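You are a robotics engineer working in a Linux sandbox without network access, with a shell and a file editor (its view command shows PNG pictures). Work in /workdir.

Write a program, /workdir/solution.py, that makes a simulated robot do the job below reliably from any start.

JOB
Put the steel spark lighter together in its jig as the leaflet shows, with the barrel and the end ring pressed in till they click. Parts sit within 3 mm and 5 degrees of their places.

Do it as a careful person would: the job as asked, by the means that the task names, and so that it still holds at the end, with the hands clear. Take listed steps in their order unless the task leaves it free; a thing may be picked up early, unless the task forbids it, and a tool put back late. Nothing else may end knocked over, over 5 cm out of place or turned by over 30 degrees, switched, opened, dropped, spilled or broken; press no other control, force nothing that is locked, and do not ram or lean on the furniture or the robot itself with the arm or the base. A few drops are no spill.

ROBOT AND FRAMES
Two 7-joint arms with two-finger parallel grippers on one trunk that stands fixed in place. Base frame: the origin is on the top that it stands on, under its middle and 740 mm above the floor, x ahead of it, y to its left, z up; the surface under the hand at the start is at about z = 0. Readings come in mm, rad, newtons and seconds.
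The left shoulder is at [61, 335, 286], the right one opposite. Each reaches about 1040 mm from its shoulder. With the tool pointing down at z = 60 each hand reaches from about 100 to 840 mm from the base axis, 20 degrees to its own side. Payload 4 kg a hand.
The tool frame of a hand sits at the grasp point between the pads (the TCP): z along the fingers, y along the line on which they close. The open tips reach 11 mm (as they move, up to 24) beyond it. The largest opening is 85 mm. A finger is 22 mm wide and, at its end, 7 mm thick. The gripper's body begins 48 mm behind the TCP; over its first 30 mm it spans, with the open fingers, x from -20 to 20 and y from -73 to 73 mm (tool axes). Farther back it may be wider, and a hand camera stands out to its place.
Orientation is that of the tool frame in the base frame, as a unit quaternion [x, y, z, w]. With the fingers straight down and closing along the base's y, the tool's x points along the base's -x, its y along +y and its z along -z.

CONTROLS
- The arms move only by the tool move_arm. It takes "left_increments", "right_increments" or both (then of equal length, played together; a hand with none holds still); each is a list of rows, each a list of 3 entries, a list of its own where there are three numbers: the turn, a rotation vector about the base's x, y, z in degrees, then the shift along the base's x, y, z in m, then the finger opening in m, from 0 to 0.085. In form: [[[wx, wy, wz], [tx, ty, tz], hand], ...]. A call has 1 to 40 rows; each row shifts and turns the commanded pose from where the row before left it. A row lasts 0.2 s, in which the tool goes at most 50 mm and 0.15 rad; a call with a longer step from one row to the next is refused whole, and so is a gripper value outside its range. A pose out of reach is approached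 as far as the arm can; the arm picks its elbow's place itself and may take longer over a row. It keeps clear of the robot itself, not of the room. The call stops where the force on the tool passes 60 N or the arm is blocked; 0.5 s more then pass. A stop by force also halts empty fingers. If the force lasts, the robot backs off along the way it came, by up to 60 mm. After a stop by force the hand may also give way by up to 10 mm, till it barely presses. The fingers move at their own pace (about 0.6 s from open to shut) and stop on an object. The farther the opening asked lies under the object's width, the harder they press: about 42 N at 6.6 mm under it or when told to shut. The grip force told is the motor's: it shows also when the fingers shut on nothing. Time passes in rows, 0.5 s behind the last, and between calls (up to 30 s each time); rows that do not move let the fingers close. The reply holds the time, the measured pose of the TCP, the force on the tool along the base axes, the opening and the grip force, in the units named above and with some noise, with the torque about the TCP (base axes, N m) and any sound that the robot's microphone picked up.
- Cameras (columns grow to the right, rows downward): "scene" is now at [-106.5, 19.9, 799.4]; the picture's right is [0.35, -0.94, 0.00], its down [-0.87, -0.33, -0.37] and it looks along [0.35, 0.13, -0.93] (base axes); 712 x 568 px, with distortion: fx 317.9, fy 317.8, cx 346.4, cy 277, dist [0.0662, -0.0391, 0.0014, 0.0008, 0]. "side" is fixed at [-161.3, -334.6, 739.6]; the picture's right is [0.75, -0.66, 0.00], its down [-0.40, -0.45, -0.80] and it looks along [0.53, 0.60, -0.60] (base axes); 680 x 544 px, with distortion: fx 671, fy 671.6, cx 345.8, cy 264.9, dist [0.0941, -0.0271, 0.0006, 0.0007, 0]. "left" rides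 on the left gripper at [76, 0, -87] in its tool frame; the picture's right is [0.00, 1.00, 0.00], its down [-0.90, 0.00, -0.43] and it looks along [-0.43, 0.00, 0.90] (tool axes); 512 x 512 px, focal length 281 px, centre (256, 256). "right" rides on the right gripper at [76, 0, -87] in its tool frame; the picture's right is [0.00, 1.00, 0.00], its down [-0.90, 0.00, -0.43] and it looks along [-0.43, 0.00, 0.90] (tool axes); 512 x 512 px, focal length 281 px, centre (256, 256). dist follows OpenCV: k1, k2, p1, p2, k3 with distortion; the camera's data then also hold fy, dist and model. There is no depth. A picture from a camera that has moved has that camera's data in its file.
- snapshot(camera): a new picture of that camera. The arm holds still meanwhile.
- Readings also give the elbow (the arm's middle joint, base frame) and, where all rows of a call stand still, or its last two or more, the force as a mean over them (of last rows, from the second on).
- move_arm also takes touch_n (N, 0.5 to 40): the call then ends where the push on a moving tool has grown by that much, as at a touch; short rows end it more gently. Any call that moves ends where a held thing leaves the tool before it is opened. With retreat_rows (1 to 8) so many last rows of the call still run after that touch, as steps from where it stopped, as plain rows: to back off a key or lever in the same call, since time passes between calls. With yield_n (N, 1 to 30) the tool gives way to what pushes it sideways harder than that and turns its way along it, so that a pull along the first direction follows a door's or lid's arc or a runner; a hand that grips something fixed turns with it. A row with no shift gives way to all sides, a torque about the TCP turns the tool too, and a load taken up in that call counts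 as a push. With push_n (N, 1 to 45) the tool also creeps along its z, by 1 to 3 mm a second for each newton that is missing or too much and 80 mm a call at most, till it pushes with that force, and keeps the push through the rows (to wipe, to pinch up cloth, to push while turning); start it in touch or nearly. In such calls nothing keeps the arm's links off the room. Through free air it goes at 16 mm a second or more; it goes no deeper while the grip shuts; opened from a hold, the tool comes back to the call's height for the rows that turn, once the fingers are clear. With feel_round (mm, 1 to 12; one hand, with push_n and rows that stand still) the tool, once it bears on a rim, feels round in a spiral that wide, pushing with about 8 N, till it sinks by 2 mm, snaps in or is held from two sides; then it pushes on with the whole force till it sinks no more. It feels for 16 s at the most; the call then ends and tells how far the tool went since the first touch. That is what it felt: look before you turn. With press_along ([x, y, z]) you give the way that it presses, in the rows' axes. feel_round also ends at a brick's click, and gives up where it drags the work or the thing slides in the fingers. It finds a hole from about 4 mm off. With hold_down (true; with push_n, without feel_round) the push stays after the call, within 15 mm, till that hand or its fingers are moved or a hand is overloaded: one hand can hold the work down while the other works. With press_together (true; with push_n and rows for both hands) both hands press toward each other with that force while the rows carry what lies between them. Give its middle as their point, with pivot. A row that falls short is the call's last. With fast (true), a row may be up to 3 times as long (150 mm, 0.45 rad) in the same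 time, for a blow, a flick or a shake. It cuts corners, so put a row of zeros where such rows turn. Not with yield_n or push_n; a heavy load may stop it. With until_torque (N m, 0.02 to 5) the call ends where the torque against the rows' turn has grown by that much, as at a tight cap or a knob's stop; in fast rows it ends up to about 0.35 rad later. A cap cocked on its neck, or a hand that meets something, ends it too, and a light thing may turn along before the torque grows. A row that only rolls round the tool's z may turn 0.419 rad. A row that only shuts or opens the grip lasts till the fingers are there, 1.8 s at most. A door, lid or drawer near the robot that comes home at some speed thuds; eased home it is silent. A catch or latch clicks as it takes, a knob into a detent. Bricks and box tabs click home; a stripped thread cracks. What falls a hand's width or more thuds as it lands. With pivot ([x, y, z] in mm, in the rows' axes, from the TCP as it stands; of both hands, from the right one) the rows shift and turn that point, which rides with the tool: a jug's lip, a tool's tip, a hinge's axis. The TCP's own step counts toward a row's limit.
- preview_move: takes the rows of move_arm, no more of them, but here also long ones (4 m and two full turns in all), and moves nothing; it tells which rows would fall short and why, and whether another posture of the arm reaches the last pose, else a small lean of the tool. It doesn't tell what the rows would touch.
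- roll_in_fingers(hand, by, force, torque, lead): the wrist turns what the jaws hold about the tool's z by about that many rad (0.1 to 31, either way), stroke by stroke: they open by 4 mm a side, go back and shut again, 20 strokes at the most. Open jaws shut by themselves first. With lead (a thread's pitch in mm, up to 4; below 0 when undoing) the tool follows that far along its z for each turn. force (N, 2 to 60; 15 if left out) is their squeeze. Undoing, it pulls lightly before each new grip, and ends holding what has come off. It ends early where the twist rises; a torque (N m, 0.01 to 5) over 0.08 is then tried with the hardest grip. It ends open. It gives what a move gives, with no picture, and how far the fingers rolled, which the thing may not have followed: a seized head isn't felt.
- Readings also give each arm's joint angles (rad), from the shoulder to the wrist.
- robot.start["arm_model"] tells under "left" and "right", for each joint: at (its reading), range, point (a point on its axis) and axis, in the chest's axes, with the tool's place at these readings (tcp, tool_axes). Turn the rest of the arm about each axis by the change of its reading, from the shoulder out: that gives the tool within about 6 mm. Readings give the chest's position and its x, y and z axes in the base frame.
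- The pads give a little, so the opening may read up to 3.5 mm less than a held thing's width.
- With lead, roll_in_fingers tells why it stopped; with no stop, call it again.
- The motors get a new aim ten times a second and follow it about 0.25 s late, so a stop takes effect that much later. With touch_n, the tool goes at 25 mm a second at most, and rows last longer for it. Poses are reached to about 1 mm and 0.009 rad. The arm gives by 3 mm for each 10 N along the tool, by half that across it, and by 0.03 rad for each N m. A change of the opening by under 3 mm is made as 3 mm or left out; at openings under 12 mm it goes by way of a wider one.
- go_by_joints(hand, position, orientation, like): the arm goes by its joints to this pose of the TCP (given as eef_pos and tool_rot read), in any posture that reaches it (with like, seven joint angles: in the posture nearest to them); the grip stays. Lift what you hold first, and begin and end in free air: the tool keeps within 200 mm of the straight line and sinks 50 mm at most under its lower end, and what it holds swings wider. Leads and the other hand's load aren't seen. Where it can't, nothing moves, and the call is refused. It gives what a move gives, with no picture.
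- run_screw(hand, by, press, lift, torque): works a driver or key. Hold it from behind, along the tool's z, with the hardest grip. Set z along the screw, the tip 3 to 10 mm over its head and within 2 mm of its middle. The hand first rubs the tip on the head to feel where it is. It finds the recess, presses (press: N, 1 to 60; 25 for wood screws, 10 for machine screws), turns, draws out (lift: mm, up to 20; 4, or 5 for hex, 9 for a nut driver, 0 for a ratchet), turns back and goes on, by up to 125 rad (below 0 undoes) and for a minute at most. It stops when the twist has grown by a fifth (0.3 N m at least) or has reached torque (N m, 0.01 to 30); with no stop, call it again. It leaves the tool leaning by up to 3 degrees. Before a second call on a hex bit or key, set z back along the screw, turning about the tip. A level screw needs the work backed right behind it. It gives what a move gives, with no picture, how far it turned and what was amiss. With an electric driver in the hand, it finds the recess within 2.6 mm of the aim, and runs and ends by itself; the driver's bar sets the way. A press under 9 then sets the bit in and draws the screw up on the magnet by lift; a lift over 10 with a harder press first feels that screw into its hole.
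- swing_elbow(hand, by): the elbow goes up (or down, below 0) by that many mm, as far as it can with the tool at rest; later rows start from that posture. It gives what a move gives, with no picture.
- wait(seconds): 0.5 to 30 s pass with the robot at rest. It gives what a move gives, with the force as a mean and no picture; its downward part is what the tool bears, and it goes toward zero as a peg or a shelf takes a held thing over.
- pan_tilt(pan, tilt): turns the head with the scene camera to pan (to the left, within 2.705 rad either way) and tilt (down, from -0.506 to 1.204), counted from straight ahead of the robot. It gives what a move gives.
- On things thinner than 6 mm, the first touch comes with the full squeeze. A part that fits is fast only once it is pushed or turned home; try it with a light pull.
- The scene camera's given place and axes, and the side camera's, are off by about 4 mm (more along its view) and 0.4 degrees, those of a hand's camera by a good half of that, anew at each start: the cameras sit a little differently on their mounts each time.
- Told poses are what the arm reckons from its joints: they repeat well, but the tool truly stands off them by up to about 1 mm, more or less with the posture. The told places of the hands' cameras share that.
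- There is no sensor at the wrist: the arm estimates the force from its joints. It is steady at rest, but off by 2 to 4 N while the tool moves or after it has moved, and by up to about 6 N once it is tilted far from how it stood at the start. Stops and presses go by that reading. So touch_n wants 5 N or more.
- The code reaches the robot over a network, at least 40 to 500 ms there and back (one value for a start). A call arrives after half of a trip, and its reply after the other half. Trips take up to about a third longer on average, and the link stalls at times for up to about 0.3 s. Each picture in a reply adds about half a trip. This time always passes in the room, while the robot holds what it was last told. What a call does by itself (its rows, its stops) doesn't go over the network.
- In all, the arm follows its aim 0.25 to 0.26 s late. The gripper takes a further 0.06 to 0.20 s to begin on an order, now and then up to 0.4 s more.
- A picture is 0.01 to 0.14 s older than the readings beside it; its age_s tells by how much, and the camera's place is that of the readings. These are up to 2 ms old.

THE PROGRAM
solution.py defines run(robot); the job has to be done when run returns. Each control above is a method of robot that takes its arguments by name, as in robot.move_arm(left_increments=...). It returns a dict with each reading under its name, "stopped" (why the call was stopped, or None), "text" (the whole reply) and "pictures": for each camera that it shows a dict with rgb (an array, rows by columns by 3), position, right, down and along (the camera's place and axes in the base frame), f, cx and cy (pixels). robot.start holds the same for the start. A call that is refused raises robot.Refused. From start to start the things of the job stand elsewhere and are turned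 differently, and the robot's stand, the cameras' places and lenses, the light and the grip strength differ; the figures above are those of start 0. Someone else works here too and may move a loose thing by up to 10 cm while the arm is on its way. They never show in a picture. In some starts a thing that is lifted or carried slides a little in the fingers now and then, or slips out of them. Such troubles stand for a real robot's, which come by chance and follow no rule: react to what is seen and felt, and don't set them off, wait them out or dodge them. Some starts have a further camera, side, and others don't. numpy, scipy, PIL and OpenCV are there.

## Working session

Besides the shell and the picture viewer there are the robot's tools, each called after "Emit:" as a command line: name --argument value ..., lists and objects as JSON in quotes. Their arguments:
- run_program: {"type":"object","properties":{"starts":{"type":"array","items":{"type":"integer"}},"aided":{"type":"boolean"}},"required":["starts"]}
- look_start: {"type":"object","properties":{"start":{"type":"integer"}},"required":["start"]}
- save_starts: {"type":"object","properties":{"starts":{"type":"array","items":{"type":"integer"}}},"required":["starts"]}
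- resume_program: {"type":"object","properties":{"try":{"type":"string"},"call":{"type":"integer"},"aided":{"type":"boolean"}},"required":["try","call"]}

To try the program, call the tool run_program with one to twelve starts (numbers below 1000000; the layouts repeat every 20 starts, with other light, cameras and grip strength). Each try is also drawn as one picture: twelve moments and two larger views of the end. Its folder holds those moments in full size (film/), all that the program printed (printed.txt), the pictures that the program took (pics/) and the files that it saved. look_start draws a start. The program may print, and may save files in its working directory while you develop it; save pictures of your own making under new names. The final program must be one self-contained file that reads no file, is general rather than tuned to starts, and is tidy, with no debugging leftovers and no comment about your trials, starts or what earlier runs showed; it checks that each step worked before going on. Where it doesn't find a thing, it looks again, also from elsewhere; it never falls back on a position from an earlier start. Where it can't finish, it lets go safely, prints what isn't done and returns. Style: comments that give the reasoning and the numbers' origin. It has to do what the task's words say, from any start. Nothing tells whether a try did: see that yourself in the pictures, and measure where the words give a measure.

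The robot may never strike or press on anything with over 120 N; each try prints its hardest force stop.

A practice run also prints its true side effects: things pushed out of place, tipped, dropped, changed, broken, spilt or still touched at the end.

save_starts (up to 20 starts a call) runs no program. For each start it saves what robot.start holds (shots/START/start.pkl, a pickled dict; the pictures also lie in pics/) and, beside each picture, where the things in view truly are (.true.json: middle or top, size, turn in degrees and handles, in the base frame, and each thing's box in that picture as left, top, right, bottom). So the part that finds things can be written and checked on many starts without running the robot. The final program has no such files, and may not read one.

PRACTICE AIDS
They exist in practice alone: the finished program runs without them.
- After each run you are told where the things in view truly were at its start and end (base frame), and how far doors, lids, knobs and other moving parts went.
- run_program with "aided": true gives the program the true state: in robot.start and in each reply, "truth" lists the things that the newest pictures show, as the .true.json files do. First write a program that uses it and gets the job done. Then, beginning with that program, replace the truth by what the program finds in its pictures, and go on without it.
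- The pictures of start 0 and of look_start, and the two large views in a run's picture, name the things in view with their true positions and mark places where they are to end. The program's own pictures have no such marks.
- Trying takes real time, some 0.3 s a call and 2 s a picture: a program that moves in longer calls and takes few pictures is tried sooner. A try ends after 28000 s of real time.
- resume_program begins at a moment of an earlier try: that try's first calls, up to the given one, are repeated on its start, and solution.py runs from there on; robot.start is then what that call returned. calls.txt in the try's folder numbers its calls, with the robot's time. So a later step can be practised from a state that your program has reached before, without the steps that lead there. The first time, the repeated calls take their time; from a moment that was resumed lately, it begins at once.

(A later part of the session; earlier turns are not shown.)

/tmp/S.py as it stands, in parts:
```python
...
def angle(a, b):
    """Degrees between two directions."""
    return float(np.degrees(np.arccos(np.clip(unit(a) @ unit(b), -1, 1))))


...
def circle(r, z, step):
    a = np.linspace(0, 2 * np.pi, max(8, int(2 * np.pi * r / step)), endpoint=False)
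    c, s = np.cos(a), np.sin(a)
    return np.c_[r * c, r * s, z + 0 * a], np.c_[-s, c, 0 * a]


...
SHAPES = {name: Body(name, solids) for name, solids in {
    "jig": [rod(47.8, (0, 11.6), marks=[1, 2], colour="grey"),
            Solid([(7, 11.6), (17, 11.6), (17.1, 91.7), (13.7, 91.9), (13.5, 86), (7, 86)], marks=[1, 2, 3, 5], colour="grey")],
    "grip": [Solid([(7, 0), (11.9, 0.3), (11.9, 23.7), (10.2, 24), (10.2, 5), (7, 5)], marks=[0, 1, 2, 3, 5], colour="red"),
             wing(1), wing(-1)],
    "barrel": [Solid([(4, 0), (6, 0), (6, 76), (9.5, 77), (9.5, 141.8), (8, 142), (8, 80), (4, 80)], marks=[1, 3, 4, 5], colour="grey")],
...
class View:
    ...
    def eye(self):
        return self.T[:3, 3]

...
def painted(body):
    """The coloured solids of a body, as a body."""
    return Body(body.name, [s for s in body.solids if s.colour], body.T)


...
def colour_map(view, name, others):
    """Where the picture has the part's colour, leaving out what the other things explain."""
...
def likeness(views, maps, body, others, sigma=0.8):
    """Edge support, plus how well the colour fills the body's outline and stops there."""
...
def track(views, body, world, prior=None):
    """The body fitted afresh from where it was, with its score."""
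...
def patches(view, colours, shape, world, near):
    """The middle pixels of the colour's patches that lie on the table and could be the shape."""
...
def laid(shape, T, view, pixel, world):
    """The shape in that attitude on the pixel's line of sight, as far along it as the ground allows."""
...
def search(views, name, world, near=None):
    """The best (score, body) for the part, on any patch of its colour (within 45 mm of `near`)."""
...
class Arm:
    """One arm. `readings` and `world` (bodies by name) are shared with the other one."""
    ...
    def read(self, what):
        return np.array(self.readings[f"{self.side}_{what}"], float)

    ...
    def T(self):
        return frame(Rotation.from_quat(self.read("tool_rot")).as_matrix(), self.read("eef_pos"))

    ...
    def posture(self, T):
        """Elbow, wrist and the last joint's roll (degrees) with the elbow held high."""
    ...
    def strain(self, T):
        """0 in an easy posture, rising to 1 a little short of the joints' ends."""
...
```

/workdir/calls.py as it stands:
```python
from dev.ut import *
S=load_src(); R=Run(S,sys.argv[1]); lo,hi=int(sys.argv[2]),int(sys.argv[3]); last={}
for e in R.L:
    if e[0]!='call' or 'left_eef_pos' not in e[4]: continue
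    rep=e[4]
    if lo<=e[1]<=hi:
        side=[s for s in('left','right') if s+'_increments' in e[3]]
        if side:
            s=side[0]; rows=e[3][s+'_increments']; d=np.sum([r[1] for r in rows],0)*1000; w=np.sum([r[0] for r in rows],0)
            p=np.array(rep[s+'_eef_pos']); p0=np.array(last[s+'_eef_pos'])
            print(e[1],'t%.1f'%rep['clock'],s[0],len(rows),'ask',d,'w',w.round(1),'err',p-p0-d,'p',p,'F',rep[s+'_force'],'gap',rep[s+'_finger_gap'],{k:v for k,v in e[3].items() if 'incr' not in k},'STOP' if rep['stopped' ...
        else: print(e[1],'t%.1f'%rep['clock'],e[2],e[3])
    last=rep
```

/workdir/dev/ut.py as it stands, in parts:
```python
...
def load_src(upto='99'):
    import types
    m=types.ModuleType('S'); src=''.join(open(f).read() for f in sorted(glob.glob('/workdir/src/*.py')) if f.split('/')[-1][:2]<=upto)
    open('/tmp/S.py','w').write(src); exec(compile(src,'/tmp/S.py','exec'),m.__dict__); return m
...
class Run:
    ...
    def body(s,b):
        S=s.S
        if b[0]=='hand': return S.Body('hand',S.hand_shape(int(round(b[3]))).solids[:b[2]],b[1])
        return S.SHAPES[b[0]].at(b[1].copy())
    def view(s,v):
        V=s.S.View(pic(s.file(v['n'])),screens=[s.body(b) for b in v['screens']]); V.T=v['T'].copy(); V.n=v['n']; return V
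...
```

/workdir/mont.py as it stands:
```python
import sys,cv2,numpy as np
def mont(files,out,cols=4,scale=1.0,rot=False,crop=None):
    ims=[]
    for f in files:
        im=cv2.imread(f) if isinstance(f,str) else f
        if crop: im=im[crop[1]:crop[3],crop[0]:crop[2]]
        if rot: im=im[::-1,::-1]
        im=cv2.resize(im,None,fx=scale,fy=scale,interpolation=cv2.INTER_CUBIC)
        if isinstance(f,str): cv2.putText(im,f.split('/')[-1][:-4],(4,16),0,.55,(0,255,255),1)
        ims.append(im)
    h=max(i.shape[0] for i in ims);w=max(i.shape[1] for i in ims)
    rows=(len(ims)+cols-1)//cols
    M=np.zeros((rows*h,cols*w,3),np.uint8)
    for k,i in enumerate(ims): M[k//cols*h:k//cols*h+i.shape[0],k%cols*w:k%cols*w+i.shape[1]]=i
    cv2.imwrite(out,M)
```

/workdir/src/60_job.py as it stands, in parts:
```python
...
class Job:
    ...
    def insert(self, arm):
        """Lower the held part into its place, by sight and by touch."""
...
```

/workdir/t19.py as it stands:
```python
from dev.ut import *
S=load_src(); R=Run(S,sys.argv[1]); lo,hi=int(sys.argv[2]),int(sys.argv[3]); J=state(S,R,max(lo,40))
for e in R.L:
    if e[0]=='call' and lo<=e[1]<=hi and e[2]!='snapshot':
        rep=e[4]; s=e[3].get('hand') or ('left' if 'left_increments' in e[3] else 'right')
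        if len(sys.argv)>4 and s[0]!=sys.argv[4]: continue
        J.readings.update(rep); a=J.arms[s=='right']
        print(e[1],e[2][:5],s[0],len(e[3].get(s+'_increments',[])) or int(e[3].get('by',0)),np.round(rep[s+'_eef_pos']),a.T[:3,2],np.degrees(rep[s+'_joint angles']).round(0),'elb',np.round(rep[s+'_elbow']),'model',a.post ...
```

View /workdir/runs/025_start130/film.png

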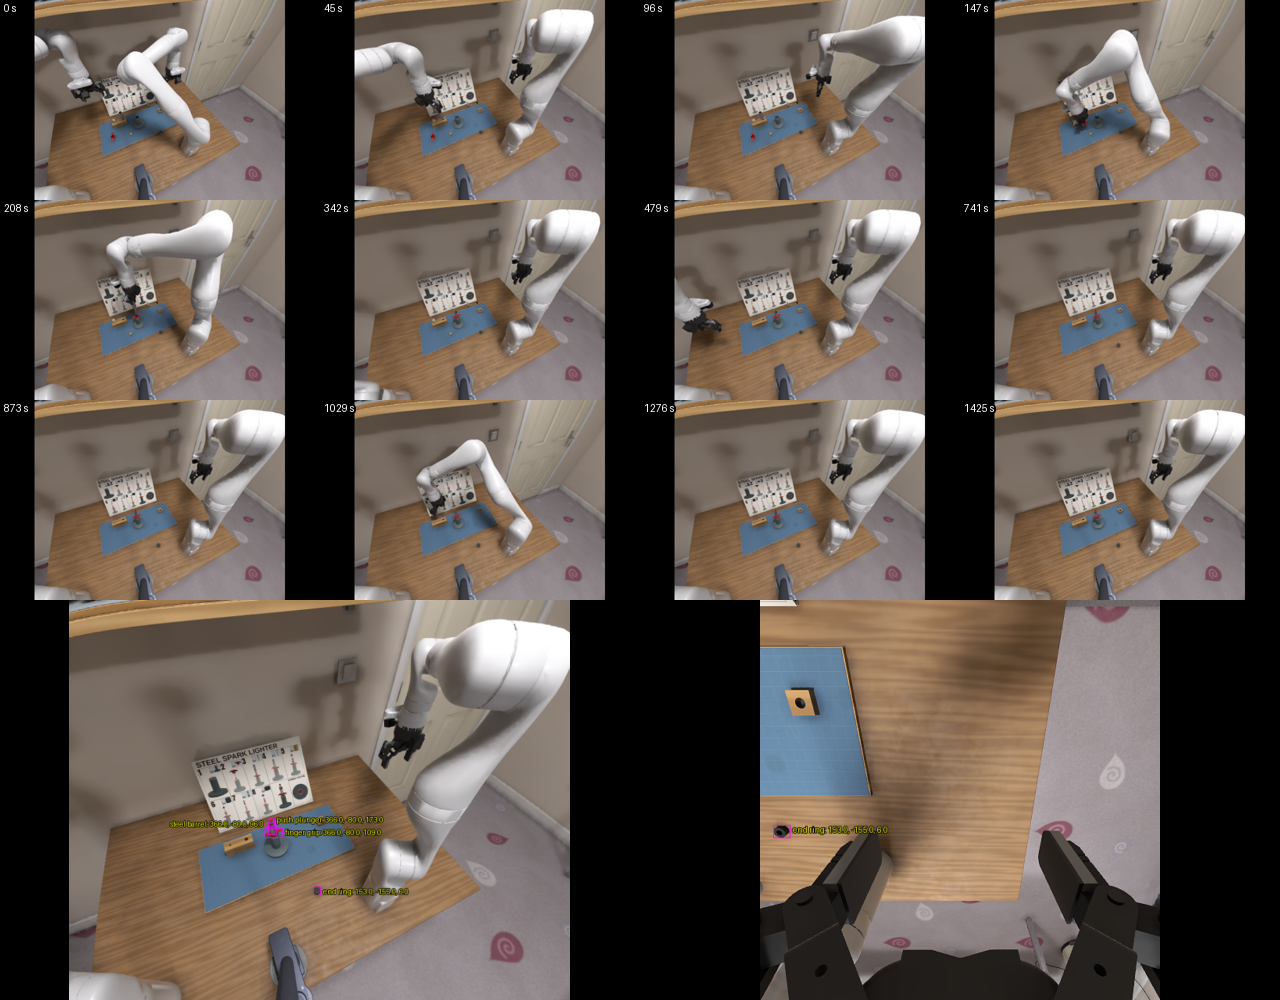

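```bash
cd /workdir; export OMP_NUM_THREADS=1; python calls.py 025_start130 296 345 | cut -c1-200; python - <<'E'
import sys; sys.path.insert(0,'dev')
from ut import *
S=load_src(); R=Run(S,'025_start130')
for e in R.L:
    if e[0]=='scene' and 'ring' in [b[0] for b in e[4]] and e[1] in('survey','inspect ring') and e[2]<400:
        b=[R.body(b) for b in e[4] if b[0]=='ring'][0]; print(e[1],e[2],b.middle,b.tilt,e[6]['ring']['centre'],e[6]['ring']['tilt'])
ims=[]
for n in sorted(R.files):
    if 298<=n<=345:
        im=cv2.imread(R.files[n]); cv2.putText(im,str(n),(5,20),0,.7,(0,255,255),2); ims.append(cv2.resize(im,(400,400)))
mont(ims[:15],'a.png',5)
E
```

```text
298 t681.4 r 11 ask [ -12.4  -161.88   26.46] w [-22.5 -24.8  37.2] err [ 0.8  -0.72  0.24] p [ 353.1 -369.4  283.7] F [1.8, 0.7, 0.0] gap 85.1 {} 
299 t684.3 r 11 ask [ -12.58 -161.56   26.42] w [-22.5  -8.7  43.8] err [-0.62  0.16  0.28] p [ 339.9 -530.8  310.4] F [-1.1, 0.3, -0.4] gap 85.1 {} 
300 t688.0 l 10 ask [-78.51 -85.94 -73.17] w [ 0.  -0.  47.5] err [-0.29  0.24  0.17] p [ 286.9 -166.2  180.8] F [0.5, 0.3, -1.0] gap 85.1 {} 
301 t690.6 l 10 ask [-78.54 -85.93 -93.19] w [-0.  -0.  47.5] err [-0.46  0.13  0.59] p [ 207.9 -252.    88.2] F [0.1, 1.5, -1.5] gap 85.1 {} 
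303 t693.7 l 8 ask [57.94 68.92 -0.16] w [0.  0.  0.1] err [-0.04 -0.02 -0.64] p [ 265.8 -183.1   87.4] F [0.1, 0.4, -1.2] gap 85.1 {} 
305 t700.8 l 9 ask [-53.49  -8.51 -33.03] w [-0.  -0.1 24.9] err [-0.01  0.01  0.83] p [ 212.3 -191.6   55.2] F [-0.2, 0.8, -0.1] gap 41.4 {} 
307 t706.5 l 23 ask [  0.   0. 240.] w [-0. -0.  0.] err [0.6 0.1 0.3] p [ 212.9 -191.5  295.5] F [0.1, 0.1, -1.2] gap 41.4 {} 
308 t707.4 r 1 ask [0. 0. 0.] w [0. 0. 0.] err [0. 0. 0.] p [ 340.1 -530.5  310.5] F [-1.0, 0.5, -0.7] gap 85.1 {} 
309 t711.0 l 12 ask [149.98 262.1   48.1 ] w [ 0.   0.  15.1] err [-0.58  0.2   0.  ] p [362.1  70.8 343.5] F [-0.4, -0.1, -0.4] gap 85.1 {} 
311 t714.5 r 12 ask [ 22.56 300.77  32.77] w [ 0.   0.  -0.1] err [-0.46 -0.07 -1.17] p [ 362.2 -229.7  342.1] F [0.5, 0.1, -1.9] gap 85.1 {} 
313 t722.1 l 16 ask [-22.45 459.43 -33.1 ] w [0. 0. 0.] err [ 0.05  1.07 -0.2 ] p [339.6 531.  310. ] F [0.1, -0.6, -0.9] gap 85.1 {} 
314 t725.8 r 14 ask [ 117.68  253.81 -238.61] w [-0.  0. 40.] err [ 0.62 -0.11  0.41] p [480.5  23.6 104. ] F [-0.9, 0.7, -0.3] gap 85.1 {} 
316 t728.8 r 8 ask [-57.94  69.11   0.04] w [-0. -0.  0.] err [ 0.44 -0.41  0.16] p [423.   92.3 104.2] F [-0.4, -1.6, -0.6] gap 85.1 {} 
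318 t740.8 r 24 ask [ -82.48 -622.98  205.84] w [ -0.1  -0.  -40. ] err [0.18 0.18 0.66] p [ 340.7 -530.5  310.7] F [-1.0, 0.4, 0.6] gap 85.1 {} 
319 t744.9 l 16 ask [  22.66 -459.76   32.97] w [-0.  0.  0.] err [ 0.04 -0.54  0.03] p [362.3  70.4 343.1] F [-0.2, 1.3, -1.0] gap 85.1 {} 
321 t748.4 r 12 ask [ 22.39 300.62  32.79] w [ 0.  0. -0.] err [-0.09  0.88 -0.69] p [ 363.2 -228.9  343. ] F [0.0, 0.7, -0.4] gap 85.1 {} 
323 t753.3 l 16 ask [-22.5  459.53 -33.  ] w [-0.  0.  0.] err [-0.5   0.77 -0.4 ] p [339.3 530.7 310.1] F [-0.4, -0.3, -0.8] gap 85.1 {} 
324 t757.0 r 14 ask [ 117.24  249.91 -238.12] w [ 0.   0.  39.9] err [ 0.36 -0.71 -0.38] p [480.8  20.  104.6] F [0.3, 1.4, 0.4] gap 85.1 {} 
325 t758.4 swing_elbow {'hand': 'right', 'by': 15.102760509488007}
327 t761.4 r 8 ask [-58.06  69.08   0.06] w [-0. -0. -0.] err [ 0.06  0.32 -0.96] p [422.7  89.3 104.1] F [0.7, -1.7, 0.7] gap 85.1 {} 
329 t773.4 r 24 ask [ -82.26 -619.45  205.34] w [ -0.  -0. -40.] err [-0.14 -0.85 -0.44] p [ 340.3 -531.   309. ] F [1.2, 0.5, 0.9] gap 85.1 {} 
330 t777.4 l 16 ask [  22.74 -459.68   32.94] w [-0.  0.  0.] err [ 0.36 -0.22 -0.14] p [362.5  70.4 342.9] F [0.7, 1.1, -0.4] gap 85.1 {} 
332 t780.9 r 12 ask [ 22.49 300.74  33.22] w [-0.  0.  0.] err [-0.29  0.56  0.38] p [ 362.7 -229.4  343. ] F [1.3, -0.7, -0.5] gap 85.1 {} 
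334 t785.7 l 16 ask [-22.55 459.53 -32.95] w [-0.  0.  0.] err [-0.15  0.47  0.25] p [339.8 530.8 310.3] F [-0.8, 0.2, 0.0] gap 85.1 {} 
335 t789.5 r 14 ask [ 117.56  245.46 -237.11] w [-0.  0. 40.] err [-0.66  0.34 -0.99] p [479.6  16.  105.1] F [0.8, 0.7, 0.4] gap 85.1 {} 
337 t792.3 r 7 ask [-57.71  68.94   0.19] w [-0. -0.  0.] err [ 0.41 -0.24  0.01] p [422.3  84.7 105.3] F [1.4, -0.3, -0.3] gap 85.1 {} 
339 t803.9 r 24 ask [ -82.31 -614.87  204.27] w [  0.   0. -40.] err [-0.09 -0.13  0.43] p [ 339.9 -530.3  310. ] F [1.4, -0.5, 1.1] gap 85.1 {} 
340 t807.9 l 16 ask [  22.61 -459.71   32.89] w [-0.  0.  0.] err [-0.01 -0.49  0.01] p [362.4  70.2 343.2] F [-0.2, 0.7, -1.8] gap 85.1 {} 
342 t811.4 r 12 ask [ 22.59 300.57  32.97] w [-0.   0.1 -0.1] err [ 0.61 -0.37 -0.07] p [ 363.2 -229.9  343.2] F [0.0, -1.5, -0.4] gap 85.1 {} 
344 t813.0 l 1 ask [0. 0. 0.] w [0. 0. 0.] err [ 0.  -0.1  0. ] p [362.5  70.6 343.2] F [-0.1, 0.7, -1.7] gap 85.1 {} 
345 t813.8 r 1 ask [0. 0. 0.] w [ 0.  0. -0.] err [0. 0. 0.] p [ 363.2 -230.2  343.3] F [0.0, -1.4, -0.5] gap 85.1 {} 
survey 44 [ 227.08 -209.14    6.79] 0.01357913709833323 [430.0, 155.0, 760.0] 0
inspect ring 304 [ 212.58 -191.65    6.01] 0.12046326982452732 [153.0, -155.0, 6.0] 0
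survey 312 [441.12  50.25  23.38] 90.53164119728892 [430.0, -315.0, 760.0] 0
survey 322 [440.93  46.54  24.09] 90.98987299342922 [430.0, -315.0, 760.0] 0
survey 333 [441.13  41.97  25.11] 91.03230485613537 [430.0, -315.0, 760.0] 0
survey 343 [441.    39.8   26.15] 91.064662845072 [430.0, 155.0, 760.0] 0
survey 349 [440.93  52.33  23.33] 90.07028685075937 [430.0, 155.0, 760.0] 0
survey 359 [440.97  51.68  23.4 ] 90.68960832017578 [430.0, 155.0, 760.0] 0
survey 369 [441.08  48.75  23.5 ] 90.77855223573515 [430.0, 155.0, 760.0] 0
survey 380 [441.15  45.18  24.2 ] 90.7569070155243 [430.0, -315.0, 760.0] 0
survey 386 [441.04  45.05  23.7 ] 90.6729553946468 [430.0, 155.0, 760.0] 0
survey 396 [440.89  44.3   23.78] 90.65502203749234 [430.0, -315.0, 760.0] 0
```

View /workdir/a.png

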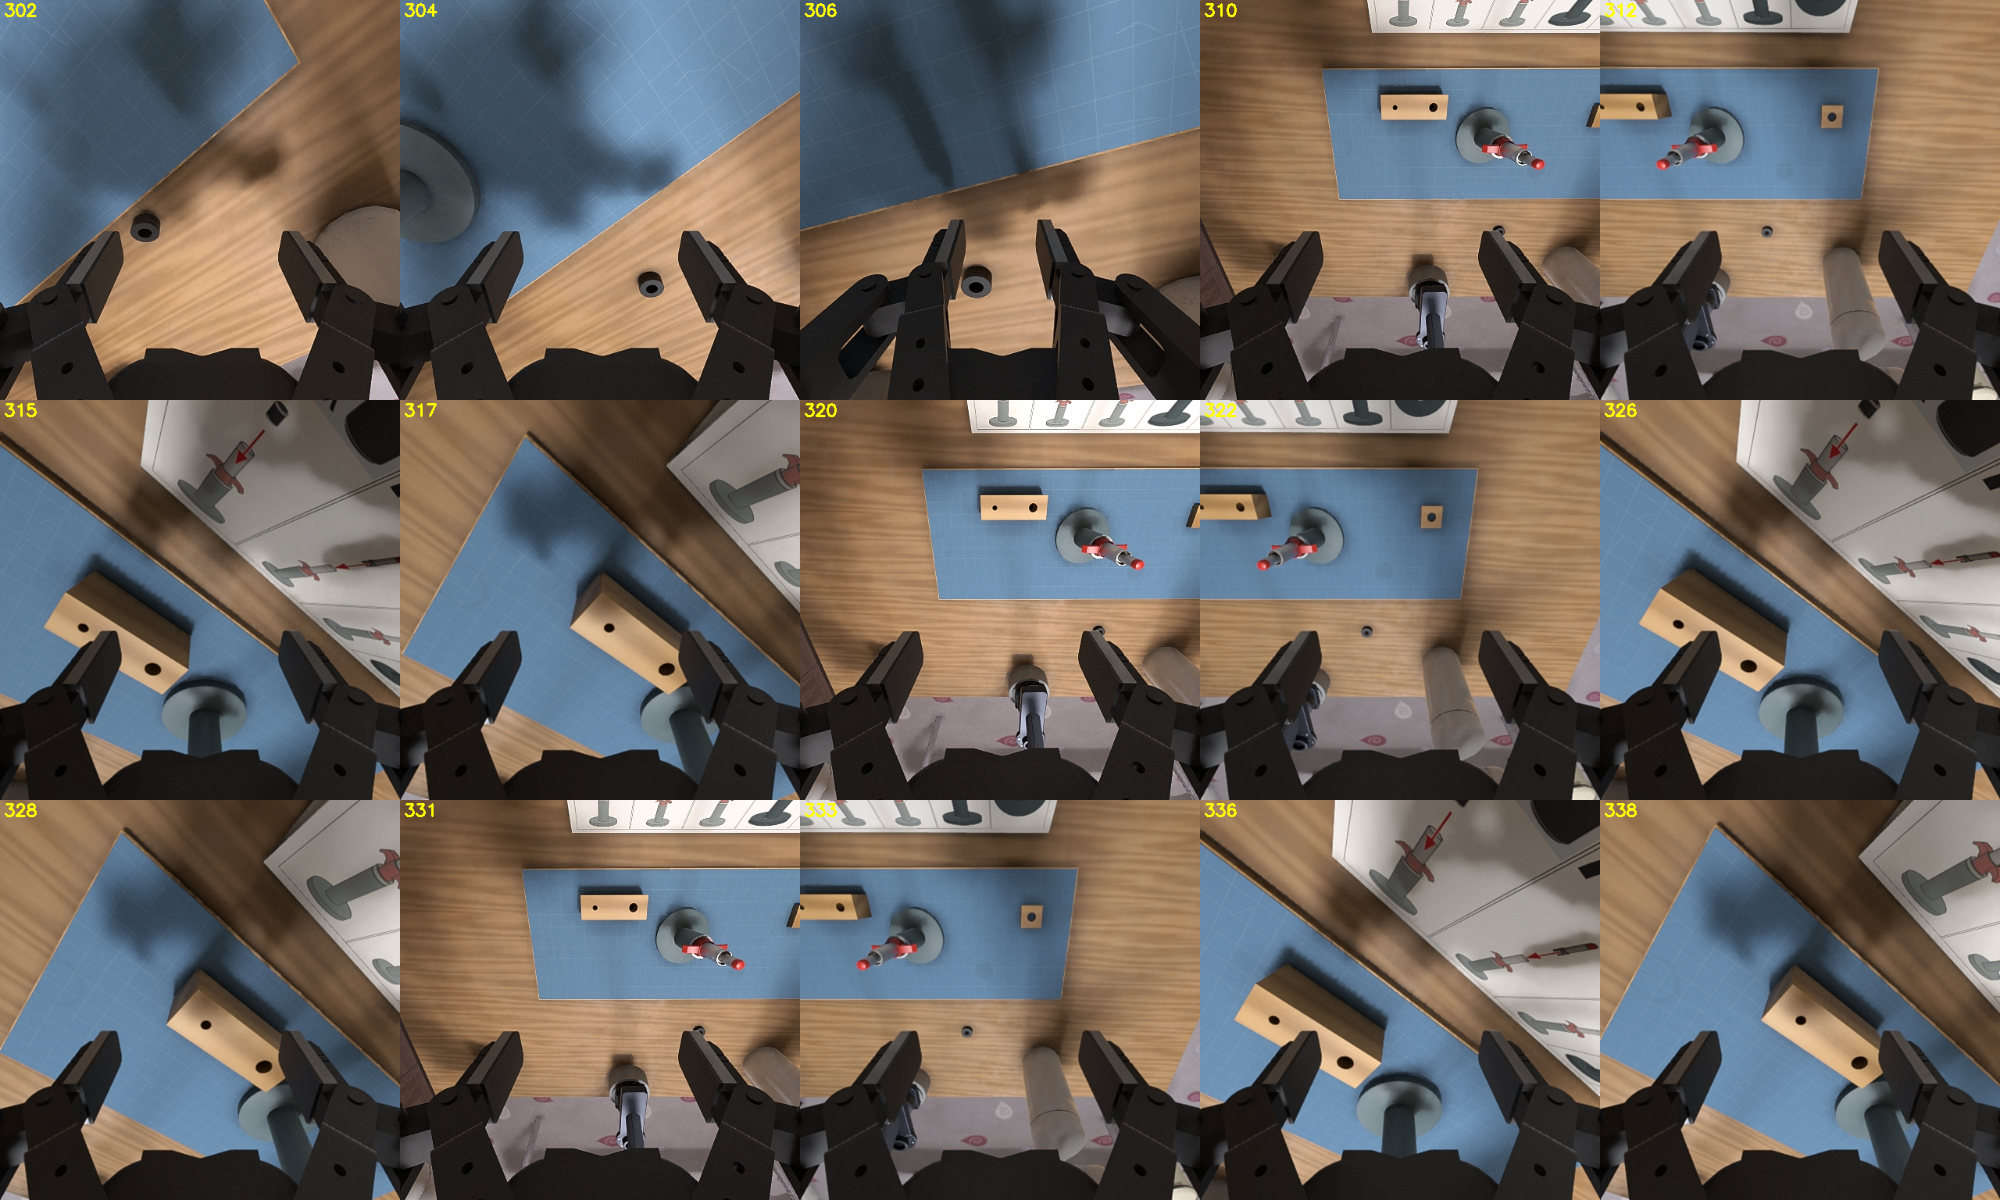

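```bash
cd /workdir; export OMP_NUM_THREADS=1; cat > t22.py <<'E'
import sys; sys.path.insert(0,'dev')
from ut import *
S=load_src(); R=Run(S,sys.argv[1]); n=int(sys.argv[2]); name=sys.argv[3]
e=[e for e in R.L if e[0]=='scene' and e[2]==n][-1]
W={b[0]:R.body(b) for b in e[4]}; W.pop(name,None); V=[R.view(v) for v in e[3]]
others=list(W.values()); maps=[S.colour_map(v,name,others) for v in V]
ims=[]
for v,m in zip(V,maps):
    im=v.rgb[:,:,::-1].astype(np.uint8).copy(); 
    for p in S.patches(v,m,S.painted(S.SHAPES[name]),W,None):
        cv2.circle(im,tuple(np.int32(p)),10,(0,255,0),1)
        for b in S.laid(S.SHAPES[name],np.eye(4),v,p,W):
            print(p,b.middle,'%.2f'%S.likeness(V,maps,b,others,2),'%.2f'%S.track(V,b,W)[0],['%.2f'%S.track([w],b,W)[0] for w in V])
    ims+=[im,cv2.cvtColor(np.uint8(m*255),cv2.COLOR_GRAY2BGR)]
s,b=S.search(V,name,W); print(s,b.middle,b.tilt)
mont(ims,'a.png',4)
E
python t22.py 025_start130 312 ring
```

```text
[269.26 115.1 ] [441.66  52.29  16.97] 0.43 0.42 ['0.40', '0.47']
[274.87  85.65] [ 475.16 -253.03    6.  ] 0.22 0.20 ['0.16', '0.24']
[ 40.91 114.24] [441.36  51.18  16.97] 0.43 0.43 ['0.40', '0.49']
[213.5  296.46] [ 152.03 -154.14    6.  ] 1.14 1.08 ['0.67', '1.60']
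1.266471423804433 [441.12  50.25  23.38] 90.53164119728892
```

View /workdir/a.png

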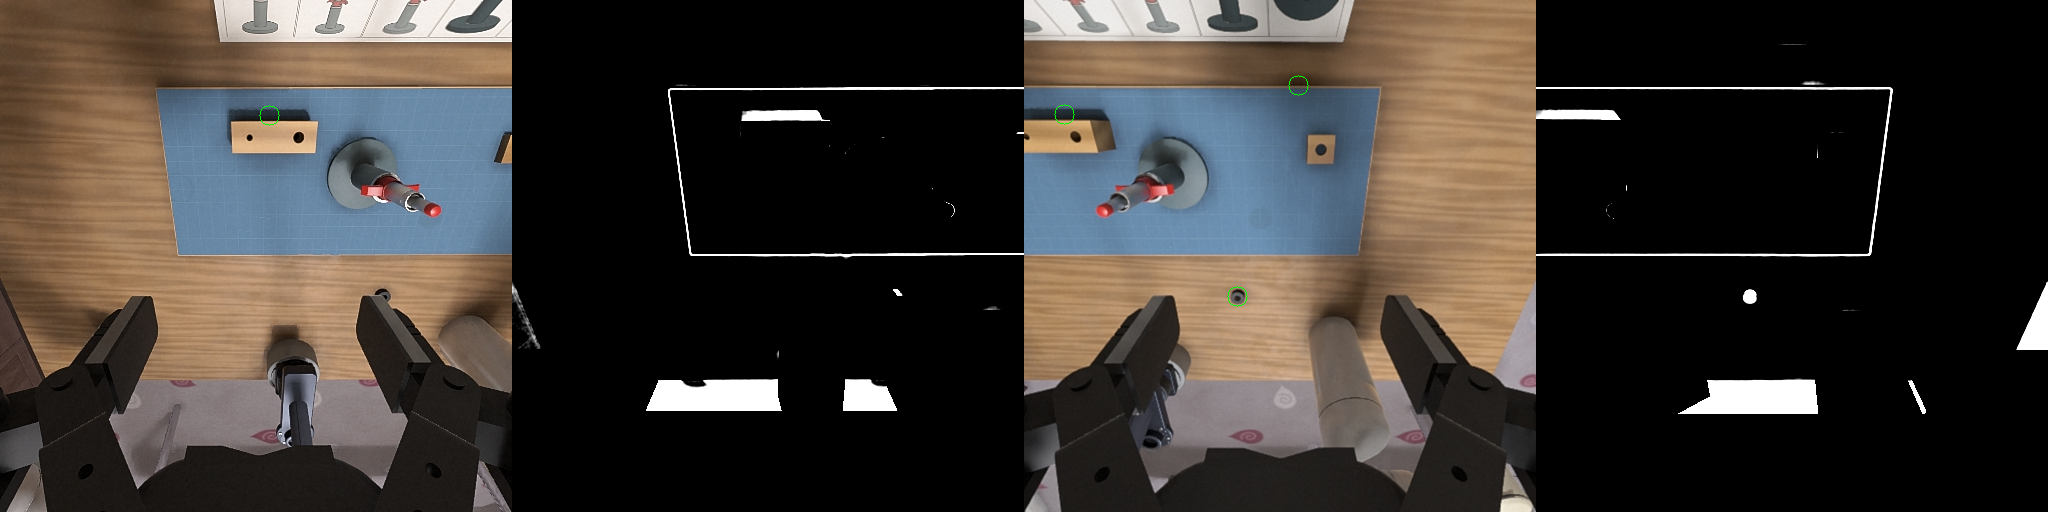

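```bash
cd /workdir; export OMP_NUM_THREADS=1; python calls.py 025_start130 88 112 | cut -c1-260;  python t19.py 025_start130 58 140 l | cut -c1-160; grep -n "^ *94 \|^94\b" runs/025_start130/calls.txt | cut -c1-400
```

```text
88 t201.9 r 3 ask [0. 0. 0.] w [0. 0. 0.] err [0.2 0.1 1. ] p [416.7  19.7 159.6] F [-1.0, 1.4, 0.9] gap 18.2 {} 
89 t205.2 r 13 ask [ 0.  0. 60.] w [-0. -0. -0.] err [-0.2  0.  -0.1] p [416.5  19.7 219.5] F [-0.5, 0.7, -1.0] gap 18.2 {} 
90 t208.4 r 11 ask [-51.8  -98.56  70.94] w [ 0.  -0.  -0.2] err [-0.3  -0.54 -0.84] p [364.4 -79.4 289.6] F [0.1, 0.3, 1.0] gap 18.2 {} 
91 t211.8 l 12 ask [ -19.96 -195.43  -40.53] w [-10.8 -12.6  54.4] err [ 0.36 -0.07 -0.97] p [319.9 334.4 268.8] F [1.1, -0.3, -0.9] gap 85.1 {} 
92 t214.7 l 11 ask [ -19.96 -195.38  -40.35] w [-24.2  -9.1  50.7] err [-0.44 -0.72 -0.15] p [299.5 138.3 228.3] F [0.4, -0.4, -0.4] gap 85.1 {} 
93 t216.2 swing_elbow {'hand': 'left', 'by': 21.71136794827214}
94 t218.8 l 12 ask [ -19.85 -195.21  -60.36] w [-36.2  -5.8  43.5] err [ 3.05 22.21 24.76] p [282.4 -34.4 192.4] F [0.3, -2.7, -0.5] gap 85.1 {} 
95 t219.8 swing_elbow {'hand': 'left', 'by': 163.42359113654334}
96 t244.1 l 12 ask [-22.54  21.3   58.87] w [ 33.3  -8.6 -48.1] err [-0.46 -0.2  -0.57] p [259.2 -13.  250.7] F [0.7, -1.1, -1.0] gap 85.1 {} 
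97 t246.8 swing_elbow {'hand': 'left', 'by': 110.6054315168085}
98 t249.8 l 11 ask [-10.95  21.28  14.02] w [ 28.6 -14.1 -49.7] err [-0.75 -0.18 -0.42] p [247.7   8.1 264.4] F [0.5, -0.4, -0.4] gap 85.1 {} 
99 t252.7 l 11 ask [ 0.57 21.33 14.06] w [ 23.4 -19.4 -50.7] err [ 0.03 -0.83  0.04] p [248.3  28.6 278.5] F [-1.6, -0.4, 0.3] gap 85.1 {} 
100 t255.6 l 11 ask [11.93 21.53 14.01] w [ 17.9 -24.2 -51. ] err [ 0.57 -0.13 -0.21] p [260.8  50.  292.3] F [0.6, -0.4, -0.2] gap 85.1 {} 
101 t258.6 l 11 ask [23.17 21.51 14.02] w [ 12.  -28.6 -50.4] err [ 0.13 -0.71  0.48] p [284.1  70.8 306.8] F [1.3, -0.4, -0.4] gap 85.1 {} 
102 t261.9 swing_elbow {'hand': 'left', 'by': 56.612757829403904}
103 t264.9 l 11 ask [34.56 21.63 13.87] w [  5.9 -32.5 -49.1] err [ 0.14 -0.23 -0.17] p [318.8  92.2 320.5] F [0.2, 0.3, 0.2] gap 85.1 {} 
104 t266.0 swing_elbow {'hand': 'left', 'by': 59.467545544714426}
105 t270.7 l 19 ask [  45.97  -84.46 -152.15] w [ -0.5 -35.7 -47.1] err [-0.57 -0.54 -0.25] p [364.2   7.4 167.9] F [0.9, -0.3, 0.3] gap 85.1 {} 
106 t273.2 swing_elbow {'hand': 'left', 'by': 400.0}
109 t276.5 r 6 ask [  0.36   0.36 -12.72] w [-0.   0.   0.2] err [0.24 0.04 0.22] p [365.  -78.9 277.3] F [0.4, 0.6, -0.5] gap 18.2 {'touch_n': 6} 
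110 t279.0 r 9 ask [  0.02   0.06 -20.01] w [ 0.  0. -0.] err [0.28 0.14 0.21] p [365.3 -78.7 257.5] F [-0.7, -0.6, -0.2] gap 18.2 {'touch_n': 7} 
61 move_ l 11 [353. 308. 242.] [-0.   -0.38 -0.92] [ 39.  11.  67. 119. -31.  72.  -2.] elb [131. 284. 698.] model [107. 345. 704.] 
62 move_ l 11 [365.  86. 172.] [-0.   -0.71 -0.71] [ 44.  31.  55. 132. -76.  75. -27.] elb [225. 179. 642.] model [227. 316. 672.] 
63 swing l 30 [365.  86. 172.] [ 0.   -0.71 -0.71] [ 24.  24.  25. 131. -73.  59. -32.] elb [223. 266. 669.] model [227. 317. 672.] 
78 move_ l 11 [353. 308. 242.] [-0.   -0.38 -0.92] [ 12.   7.  34. 118. -27.  67. -10.] elb [113. 326. 703.] model [106. 345. 704.] 
79 move_ l 11 [340. 530. 310.] [ 0. -0. -1.] [ -2.   6.  38. 101.  -4.  74.  41.] elb [105. 338. 704.] model [ 93. 354. 705.] 
91 move_ l 12 [320. 334. 269.] [ 0.25 -0.07 -0.97] [  8. -15.  12. 128.  -2.  52. -50.] elb [-45. 350. 693.] model [-41. 316. 694.] 
92 move_ l 11 [300. 138. 228.] [ 0.48 -0.13 -0.87] [ -20.  -19.  -58.  138.   -8.   25. -144.] elb [-78. 290. 681.] model [ 30. 381. 703.] 
93 swing l 21 [299. 139. 228.] [ 0.48 -0.13 -0.87] [ -12.  -16.  -54.  138.    4.   25. -158.] elb [-57. 314. 690.] model [ 29. 382. 703.] 
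94 move_ l 12 [282. -34. 192.] [ 0.66 -0.17 -0.73] [ -42.  -55.  -88.  126.  -58.   29. -176.] elb [-208.  105.  519.] model [ 68. 188. 682.] ['left hand out of
95 swing l 163 [282. -34. 192.] [ 0.66 -0.18 -0.73] [ -42.  -55.  -88.  126.  -58.   29. -176.] elb [-208.  105.  520.] model [ 68. 188. 682.] ['left hand out o
96 move_ l 12 [259. -13. 251.] [ 0.59 -0.27 -0.76] [ -30.  -42.  -76.  128.  -44.   30. -120.] elb [-191.  194.  595.] model [ 62. 295. 706.] 
97 swing l 110 [259. -13. 251.] [ 0.59 -0.27 -0.76] [ -28.  -25.  -90.  128.    5.   21. -171.] elb [-107.  253.  664.] model [ 62. 294. 705.] ['left hand out o
98 move_ l 11 [248.   8. 264.] [ 0.5  -0.35 -0.79] [  -4.  -13.  -70.  131.   21.   22. -123.] elb [-43. 333. 694.] model [ 56. 359. 706.] 
99 move_ l 11 [248.  29. 278.] [ 0.42 -0.44 -0.79] [ 41. -13. -22. 135.  17.  22. -53.] elb [ -7. 397. 696.] model [ 31. 412. 698.] 
100 move_ l 11 [261.  50. 292.] [ 0.32 -0.53 -0.79] [ 79. -19.  21. 136.  14.  24.  19.] elb [ 41. 462. 685.] model [-18. 419. 690.] 
101 move_ l 11 [284.  71. 307.] [ 0.21 -0.6  -0.77] [109. -34.  48. 133.  30.  33.  71.] elb [141. 546. 638.] model [-32. 373. 695.] 
102 swing l 56 [284.  71. 307.] [ 0.21 -0.6  -0.77] [ 60. -17.  25. 133. -29.  33. 134.] elb [  4. 436. 689.] model [-32. 373. 694.] 
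103 move_ l 11 [319.  92. 320.] [ 0.11 -0.66 -0.75] [102. -32.  62. 127.   1.  37. 172.] elb [115. 543. 645.] model [ 14. 337. 704.] 
104 swing l 59 [319.  92. 320.] [ 0.11 -0.65 -0.75] [101. -31.  62. 127.  -2.  37. 175.] elb [109. 537. 649.] model [ 14. 337. 704.] ['left hand out of reach, a
105 move_ l 19 [364.   7. 168.] [-0.   -0.7  -0.71] [155. -95.  63. 129.  88.  70. 165.] elb [444. 500. 255.] model [229. 272. 667.] 
106 swing l 400 [365.   8. 168.] [-0.   -0.7  -0.71] [147. -65.  91. 129.  75.  30. 174.] elb [384. 530. 466.] model [229. 272. 667.] ['left hand out of reach, 
133 move_ l 11 [360. 112. 196.] [-0.   -0.59 -0.81] [130. -58.  81. 129.  48.  42. 144.] elb [296. 594. 513.] model [167. 317. 693.] 
134 swing l 180 [360. 112. 196.] [ 0.   -0.59 -0.81] [128. -44.  93. 129.  24.  31. 170.] elb [248. 549. 592.] model [167. 317. 693.] ['left hand out of reach, 
135 move_ l 10 [355. 217. 225.] [-0.   -0.46 -0.89] [108. -35.  87. 124.  13.  48. 136.] elb [146. 551. 634.] model [117. 336. 703.] 
136 swing l 69 [355. 216. 224.] [-0.   -0.46 -0.89] [112. -17. 107. 124. -14.  50. 168.] elb [116. 435. 690.] model [117. 335. 703.] 
137 move_ l 10 [350. 322. 253.] [-0.   -0.31 -0.95] [102.  -6. 117. 117. -13.  65. 129.] elb [ 83. 368. 705.] model [ 91. 339. 706.] 
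138 move_ l 10 [346. 425. 282.] [ 0.   -0.16 -0.99] [100.  -4. 127. 110.  -5.  72.  83.] elb [ 80. 353. 706.] model [ 85. 343. 706.] 
139 move_ l 11 [341. 530. 309.] [ 0.  0. -1.] [100.  -6. 134. 101.   5.  74.  33.] elb [ 83. 369. 704.] model [ 94. 354. 705.] 
140 go_by l 0 [340. 530. 310.] [-0. -0. -1.] [  3.   6.  44. 101.  -5.  75.  42.] elb [110. 334. 704.] model [ 95. 355. 705.] 
94:94 218.8 s move_arm
```

```bash
cd /workdir; export OMP_NUM_THREADS=1; cat t19.py; cat > t23.py <<'E'
import sys; sys.path.insert(0,'dev')
from ut import *
S=load_src()
rows=[]
for d in sorted(glob.glob('runs/0[12]*')):
    if int(d[5:8])<int(sys.argv[1]): continue
    try: L=pickle.load(open(d+'/log.pkl','rb'))
    except Exception: continue
    st={}; arms={}
    prev=None
    for e in L:
        if e[0]!='call': continue
        st.update(e[4])
        if e[2]!='move_arm' or 'left_eef_pos' not in st: continue
        for s in('left','right'):
            if s+'_increments' not in e[3]: continue
            a=S.Arm(None,s,st,{}); T=a.T; el,w,roll=a.posture(T)
            span=np.linalg.norm(w-a.shoulder); bend=S.angle(w-el,T[:3,2]); dev=np.linalg.norm(el-a.read('elbow'))
            q=np.degrees(a.read('joint angles'))
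            rows.append((d[5:],e[1],s[0],span,bend,w[0],w[1]*a.sign,roll,dev,a.strain(T),'out of reach' in str(e[4].get('text','')) or 'out of reach' in str(e[5:]),q))
print(len(rows))
A=np.array([r[3:10] for r in rows])
for nm,k,bins in(('span',0,(250,300,330,360,400,450,550,800)),('bend',1,(0,25,35,45,55,70,90,130)),('wx',2,(-200,50,100,150,200,250,300,900))):
    for a,b in zip(bins,bins[1:]):
        m=(A[:,k]>=a)&(A[:,k]<b)
        if m.any(): print(nm,a,b,m.sum(),'dev med %.0f p90 %.0f max %.0f'%(np.median(A[m,5]),np.percentile(A[m,5],90),A[m,5].max()))
last=None
for r in rows:
    if r[8]>170 or r[10]:
        if last!=(r[0],r[2],round(r[3]/5)): print(r[0],r[1],r[2],'span %.0f bend %.0f w %.0f %.0f roll %.0f dev %.0f strain %.2f'%r[3:10],r[10],r[11].round(0))
        last=(r[0],r[2],round(r[3]/5))
E
python t23.py 19 | head -70
```

```text
from dev.ut import *
S=load_src(); R=Run(S,sys.argv[1]); lo,hi=int(sys.argv[2]),int(sys.argv[3]); J=state(S,R,max(lo,40))
for e in R.L:
    if e[0]=='call' and lo<=e[1]<=hi and e[2]!='snapshot':
        rep=e[4]; s=e[3].get('hand') or ('left' if 'left_increments' in e[3] else 'right')
        if len(sys.argv)>4 and s[0]!=sys.argv[4]: continue
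        J.readings.update(rep); a=J.arms[s=='right']
        print(e[1],e[2][:5],s[0],len(e[3].get(s+'_increments',[])) or int(e[3].get('by',0)),np.round(rep[s+'_eef_pos']),a.T[:3,2],np.degrees(rep[s+'_joint angles']).round(0),'elb',np.round(rep[s+'_elbow']),'model',a.posture(a.T)[0].round(0),[l[:70] for l in rep['text'].split('\n') if 'reach' in l or 'stopped' in l] or '')
1526
span 250 300 4 dev med 57 p90 122 max 143
span 300 330 39 dev med 50 p90 494 max 623
span 330 360 55 dev med 23 p90 187 max 617
span 360 400 71 dev med 12 p90 73 max 228
span 400 450 173 dev med 32 p90 87 max 327
span 450 550 953 dev med 28 p90 74 max 357
span 550 800 231 dev med 42 p90 82 max 246
bend 0 25 1 dev med 73 p90 73 max 73
bend 25 35 24 dev med 13 p90 85 max 143
bend 35 45 87 dev med 47 p90 79 max 520
bend 45 55 212 dev med 31 p90 75 max 355
bend 55 70 648 dev med 27 p90 75 max 300
bend 70 90 534 dev med 29 p90 95 max 623
bend 90 130 20 dev med 58 p90 98 max 116
wx -200 50 22 dev med 59 p90 504 max 623
wx 50 100 51 dev med 52 p90 143 max 331
wx 100 150 7 dev med 48 p90 156 max 156
wx 150 200 28 dev med 52 p90 102 max 146
wx 200 250 32 dev med 48 p90 159 max 520
wx 250 300 140 dev med 15 p90 84 max 327
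wx 300 900 1246 dev med 30 p90 77 max 518
019_start81 10 l span 456 bend 57 w 329 41 roll 109 dev 300 strain 0.00 False [ -1.  53. -92. 103.  53.  83.  56.]
019_start81 58 r span 320 bend 43 w 209 296 roll 93 dev 520 strain 0.20 True [142. -63.  30. 132.  53. 118. 175.]
019_start87 1 l span 557 bend 86 w 425 480 roll -158 dev 246 strain 0.86 False [105. -41.  78.  84.  41. 102. 160.]
019_start87 185 l span 418 bend 79 w 437 417 roll -31 dev 190 strain 0.00 False [ 32.  38.  68. 114. -45. 103.  -3.]
019_start87 253 l span 313 bend 76 w -80 124 roll 35 dev 243 strain 0.34 False [  9. -34. -82. 131.  14.  55.  83.]
019_start87 260 l span 421 bend 82 w 261 270 roll -17 dev 292 strain 0.00 False [ -64.   38. -129.  111.   28.   94.  -69.]
019_start87 268 l span 311 bend 75 w -80 125 roll 35 dev 504 strain 0.37 False [-10. -76. -50. 131. -31.  68. 152.]
019_start87 275 l span 422 bend 82 w 259 270 roll -17 dev 327 strain 0.00 False [ -58.   42. -131.  111.   30.   98.  -76.]
019_start87 283 l span 315 bend 76 w -80 121 roll 36 dev 623 strain 0.29 False [ -50. -100.   -6.  132.  -41.  109. -159.]
019_start87 285 l span 341 bend 83 w -80 122 roll 42 dev 617 strain 0.00 False [ -50.  -94.   -6.  127.  -40.  108. -158.]
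019_start87 294 l span 316 bend 76 w -80 120 roll 36 dev 320 strain 0.28 False [  6. -46. -74. 130.   0.  54. 102.]
019_start87 301 l span 422 bend 82 w 260 270 roll -17 dev 242 strain 0.00 False [ -73.   32. -129.  111.   25.   91.  -60.]
019_start87 309 l span 314 bend 76 w -81 124 roll 36 dev 492 strain 0.33 False [ -8. -74. -52. 131. -29.  66. 149.]
019_start87 316 l span 422 bend 82 w 261 268 roll -17 dev 237 strain 0.00 False [ -74.   32. -129.  110.   24.   91.  -60.]
019_start87 321 l span 497 bend 79 w 340 532 roll 36 dev 176 strain 0.00 False [-97.  27. -90.  95.  27.  86.   5.]
019_start87 324 l span 315 bend 76 w -80 122 roll 36 dev 489 strain 0.31 False [ -8. -73. -52. 131. -29.  66. 148.]
019_start87 331 l span 422 bend 82 w 260 268 roll -17 dev 232 strain 0.00 False [ -75.   31. -129.  111.   24.   90.  -58.]
019_start87 339 l span 314 bend 76 w -80 124 roll 36 dev 501 strain 0.32 False [-10. -76. -50. 131. -31.  68. 151.]
019_start87 345 l span 463 bend 84 w 217 426 roll 76 dev 357 strain 0.00 False [-102.   43. -141.  103.   35.  102.    9.]
023_start103 1 l span 490 bend 75 w 403 221 roll 162 dev 185 strain 0.98 False [-39.  29. -86.  96.  29.  83. 130.]
023_start109 2 r span 515 bend 75 w 451 304 roll -176 dev 223 strain 1.05 False [-47.  37. -88.  91.  37.  88. 137.]
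023_start109 131 r span 372 bend 76 w 78 71 roll -4 dev 198 strain 0.00 False [-17. -26. -73. 120.   6.  66.  42.]
023_start109 155 r span 351 bend 56 w 255 311 roll -40 dev 187 strain 0.00 False [ -95.   27. -126.  124.   37.   69.    5.]
025_start130 2 r span 484 bend 74 w 410 356 roll 176 dev 282 strain 1.05 False [-128.  -41.  -74.   98.  -40.   95. -125.]
025_start130 94 l span 338 bend 44 w 77 19 roll 55 dev 331 strain 0.07 True [ -42.  -55.  -88.  126.  -58.   29. -176.]
025_start130 96 l span 329 bend 41 w 77 70 roll 132 dev 294 strain 0.18 False [ -30.  -42.  -76.  128.  -44.   30. -120.]
025_start130 101 l span 314 bend 41 w 218 256 roll 151 dev 251 strain 0.68 False [109. -34.  48. 133.  30.  33.  71.]
025_start130 103 l span 350 bend 57 w 285 295 roll -134 dev 237 strain 0.22 False [102. -32.  62. 127.   1.  37. 172.]
025_start130 105 l span 338 bend 43 w 365 225 roll -40 dev 518 strain 0.24 False [155. -95.  63. 129.  88.  70. 165.]
025_start130 133 l span 343 bend 47 w 360 294 roll -111 dev 355 strain 0.00 False [130. -58.  81. 129.  48.  42. 144.]
025_start130 135 l span 365 bend 57 w 355 359 roll -172 dev 228 strain 1.05 False [108. -35.  87. 124.  13.  48. 136.]
025_start132 2 r span 506 bend 75 w 440 318 roll -178 dev 237 strain 1.05 False [-51.  39. -92.  93.  39.  89. 137.]
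025_start132 6 r span 490 bend 75 w 416 371 roll -142 dev 183 strain 0.44 False [-64.  29. -86.  96.  29.  83. 109.]
025_start132 164 r span 372 bend 76 w 78 70 roll -4 dev 197 strain 0.00 False [-17. -26. -74. 120.   6.  66.  42.]
025_start132 188 r span 351 bend 56 w 255 310 roll -39 dev 185 strain 0.00 False [ -95.   26. -126.  124.   37.   69.    5.]
```

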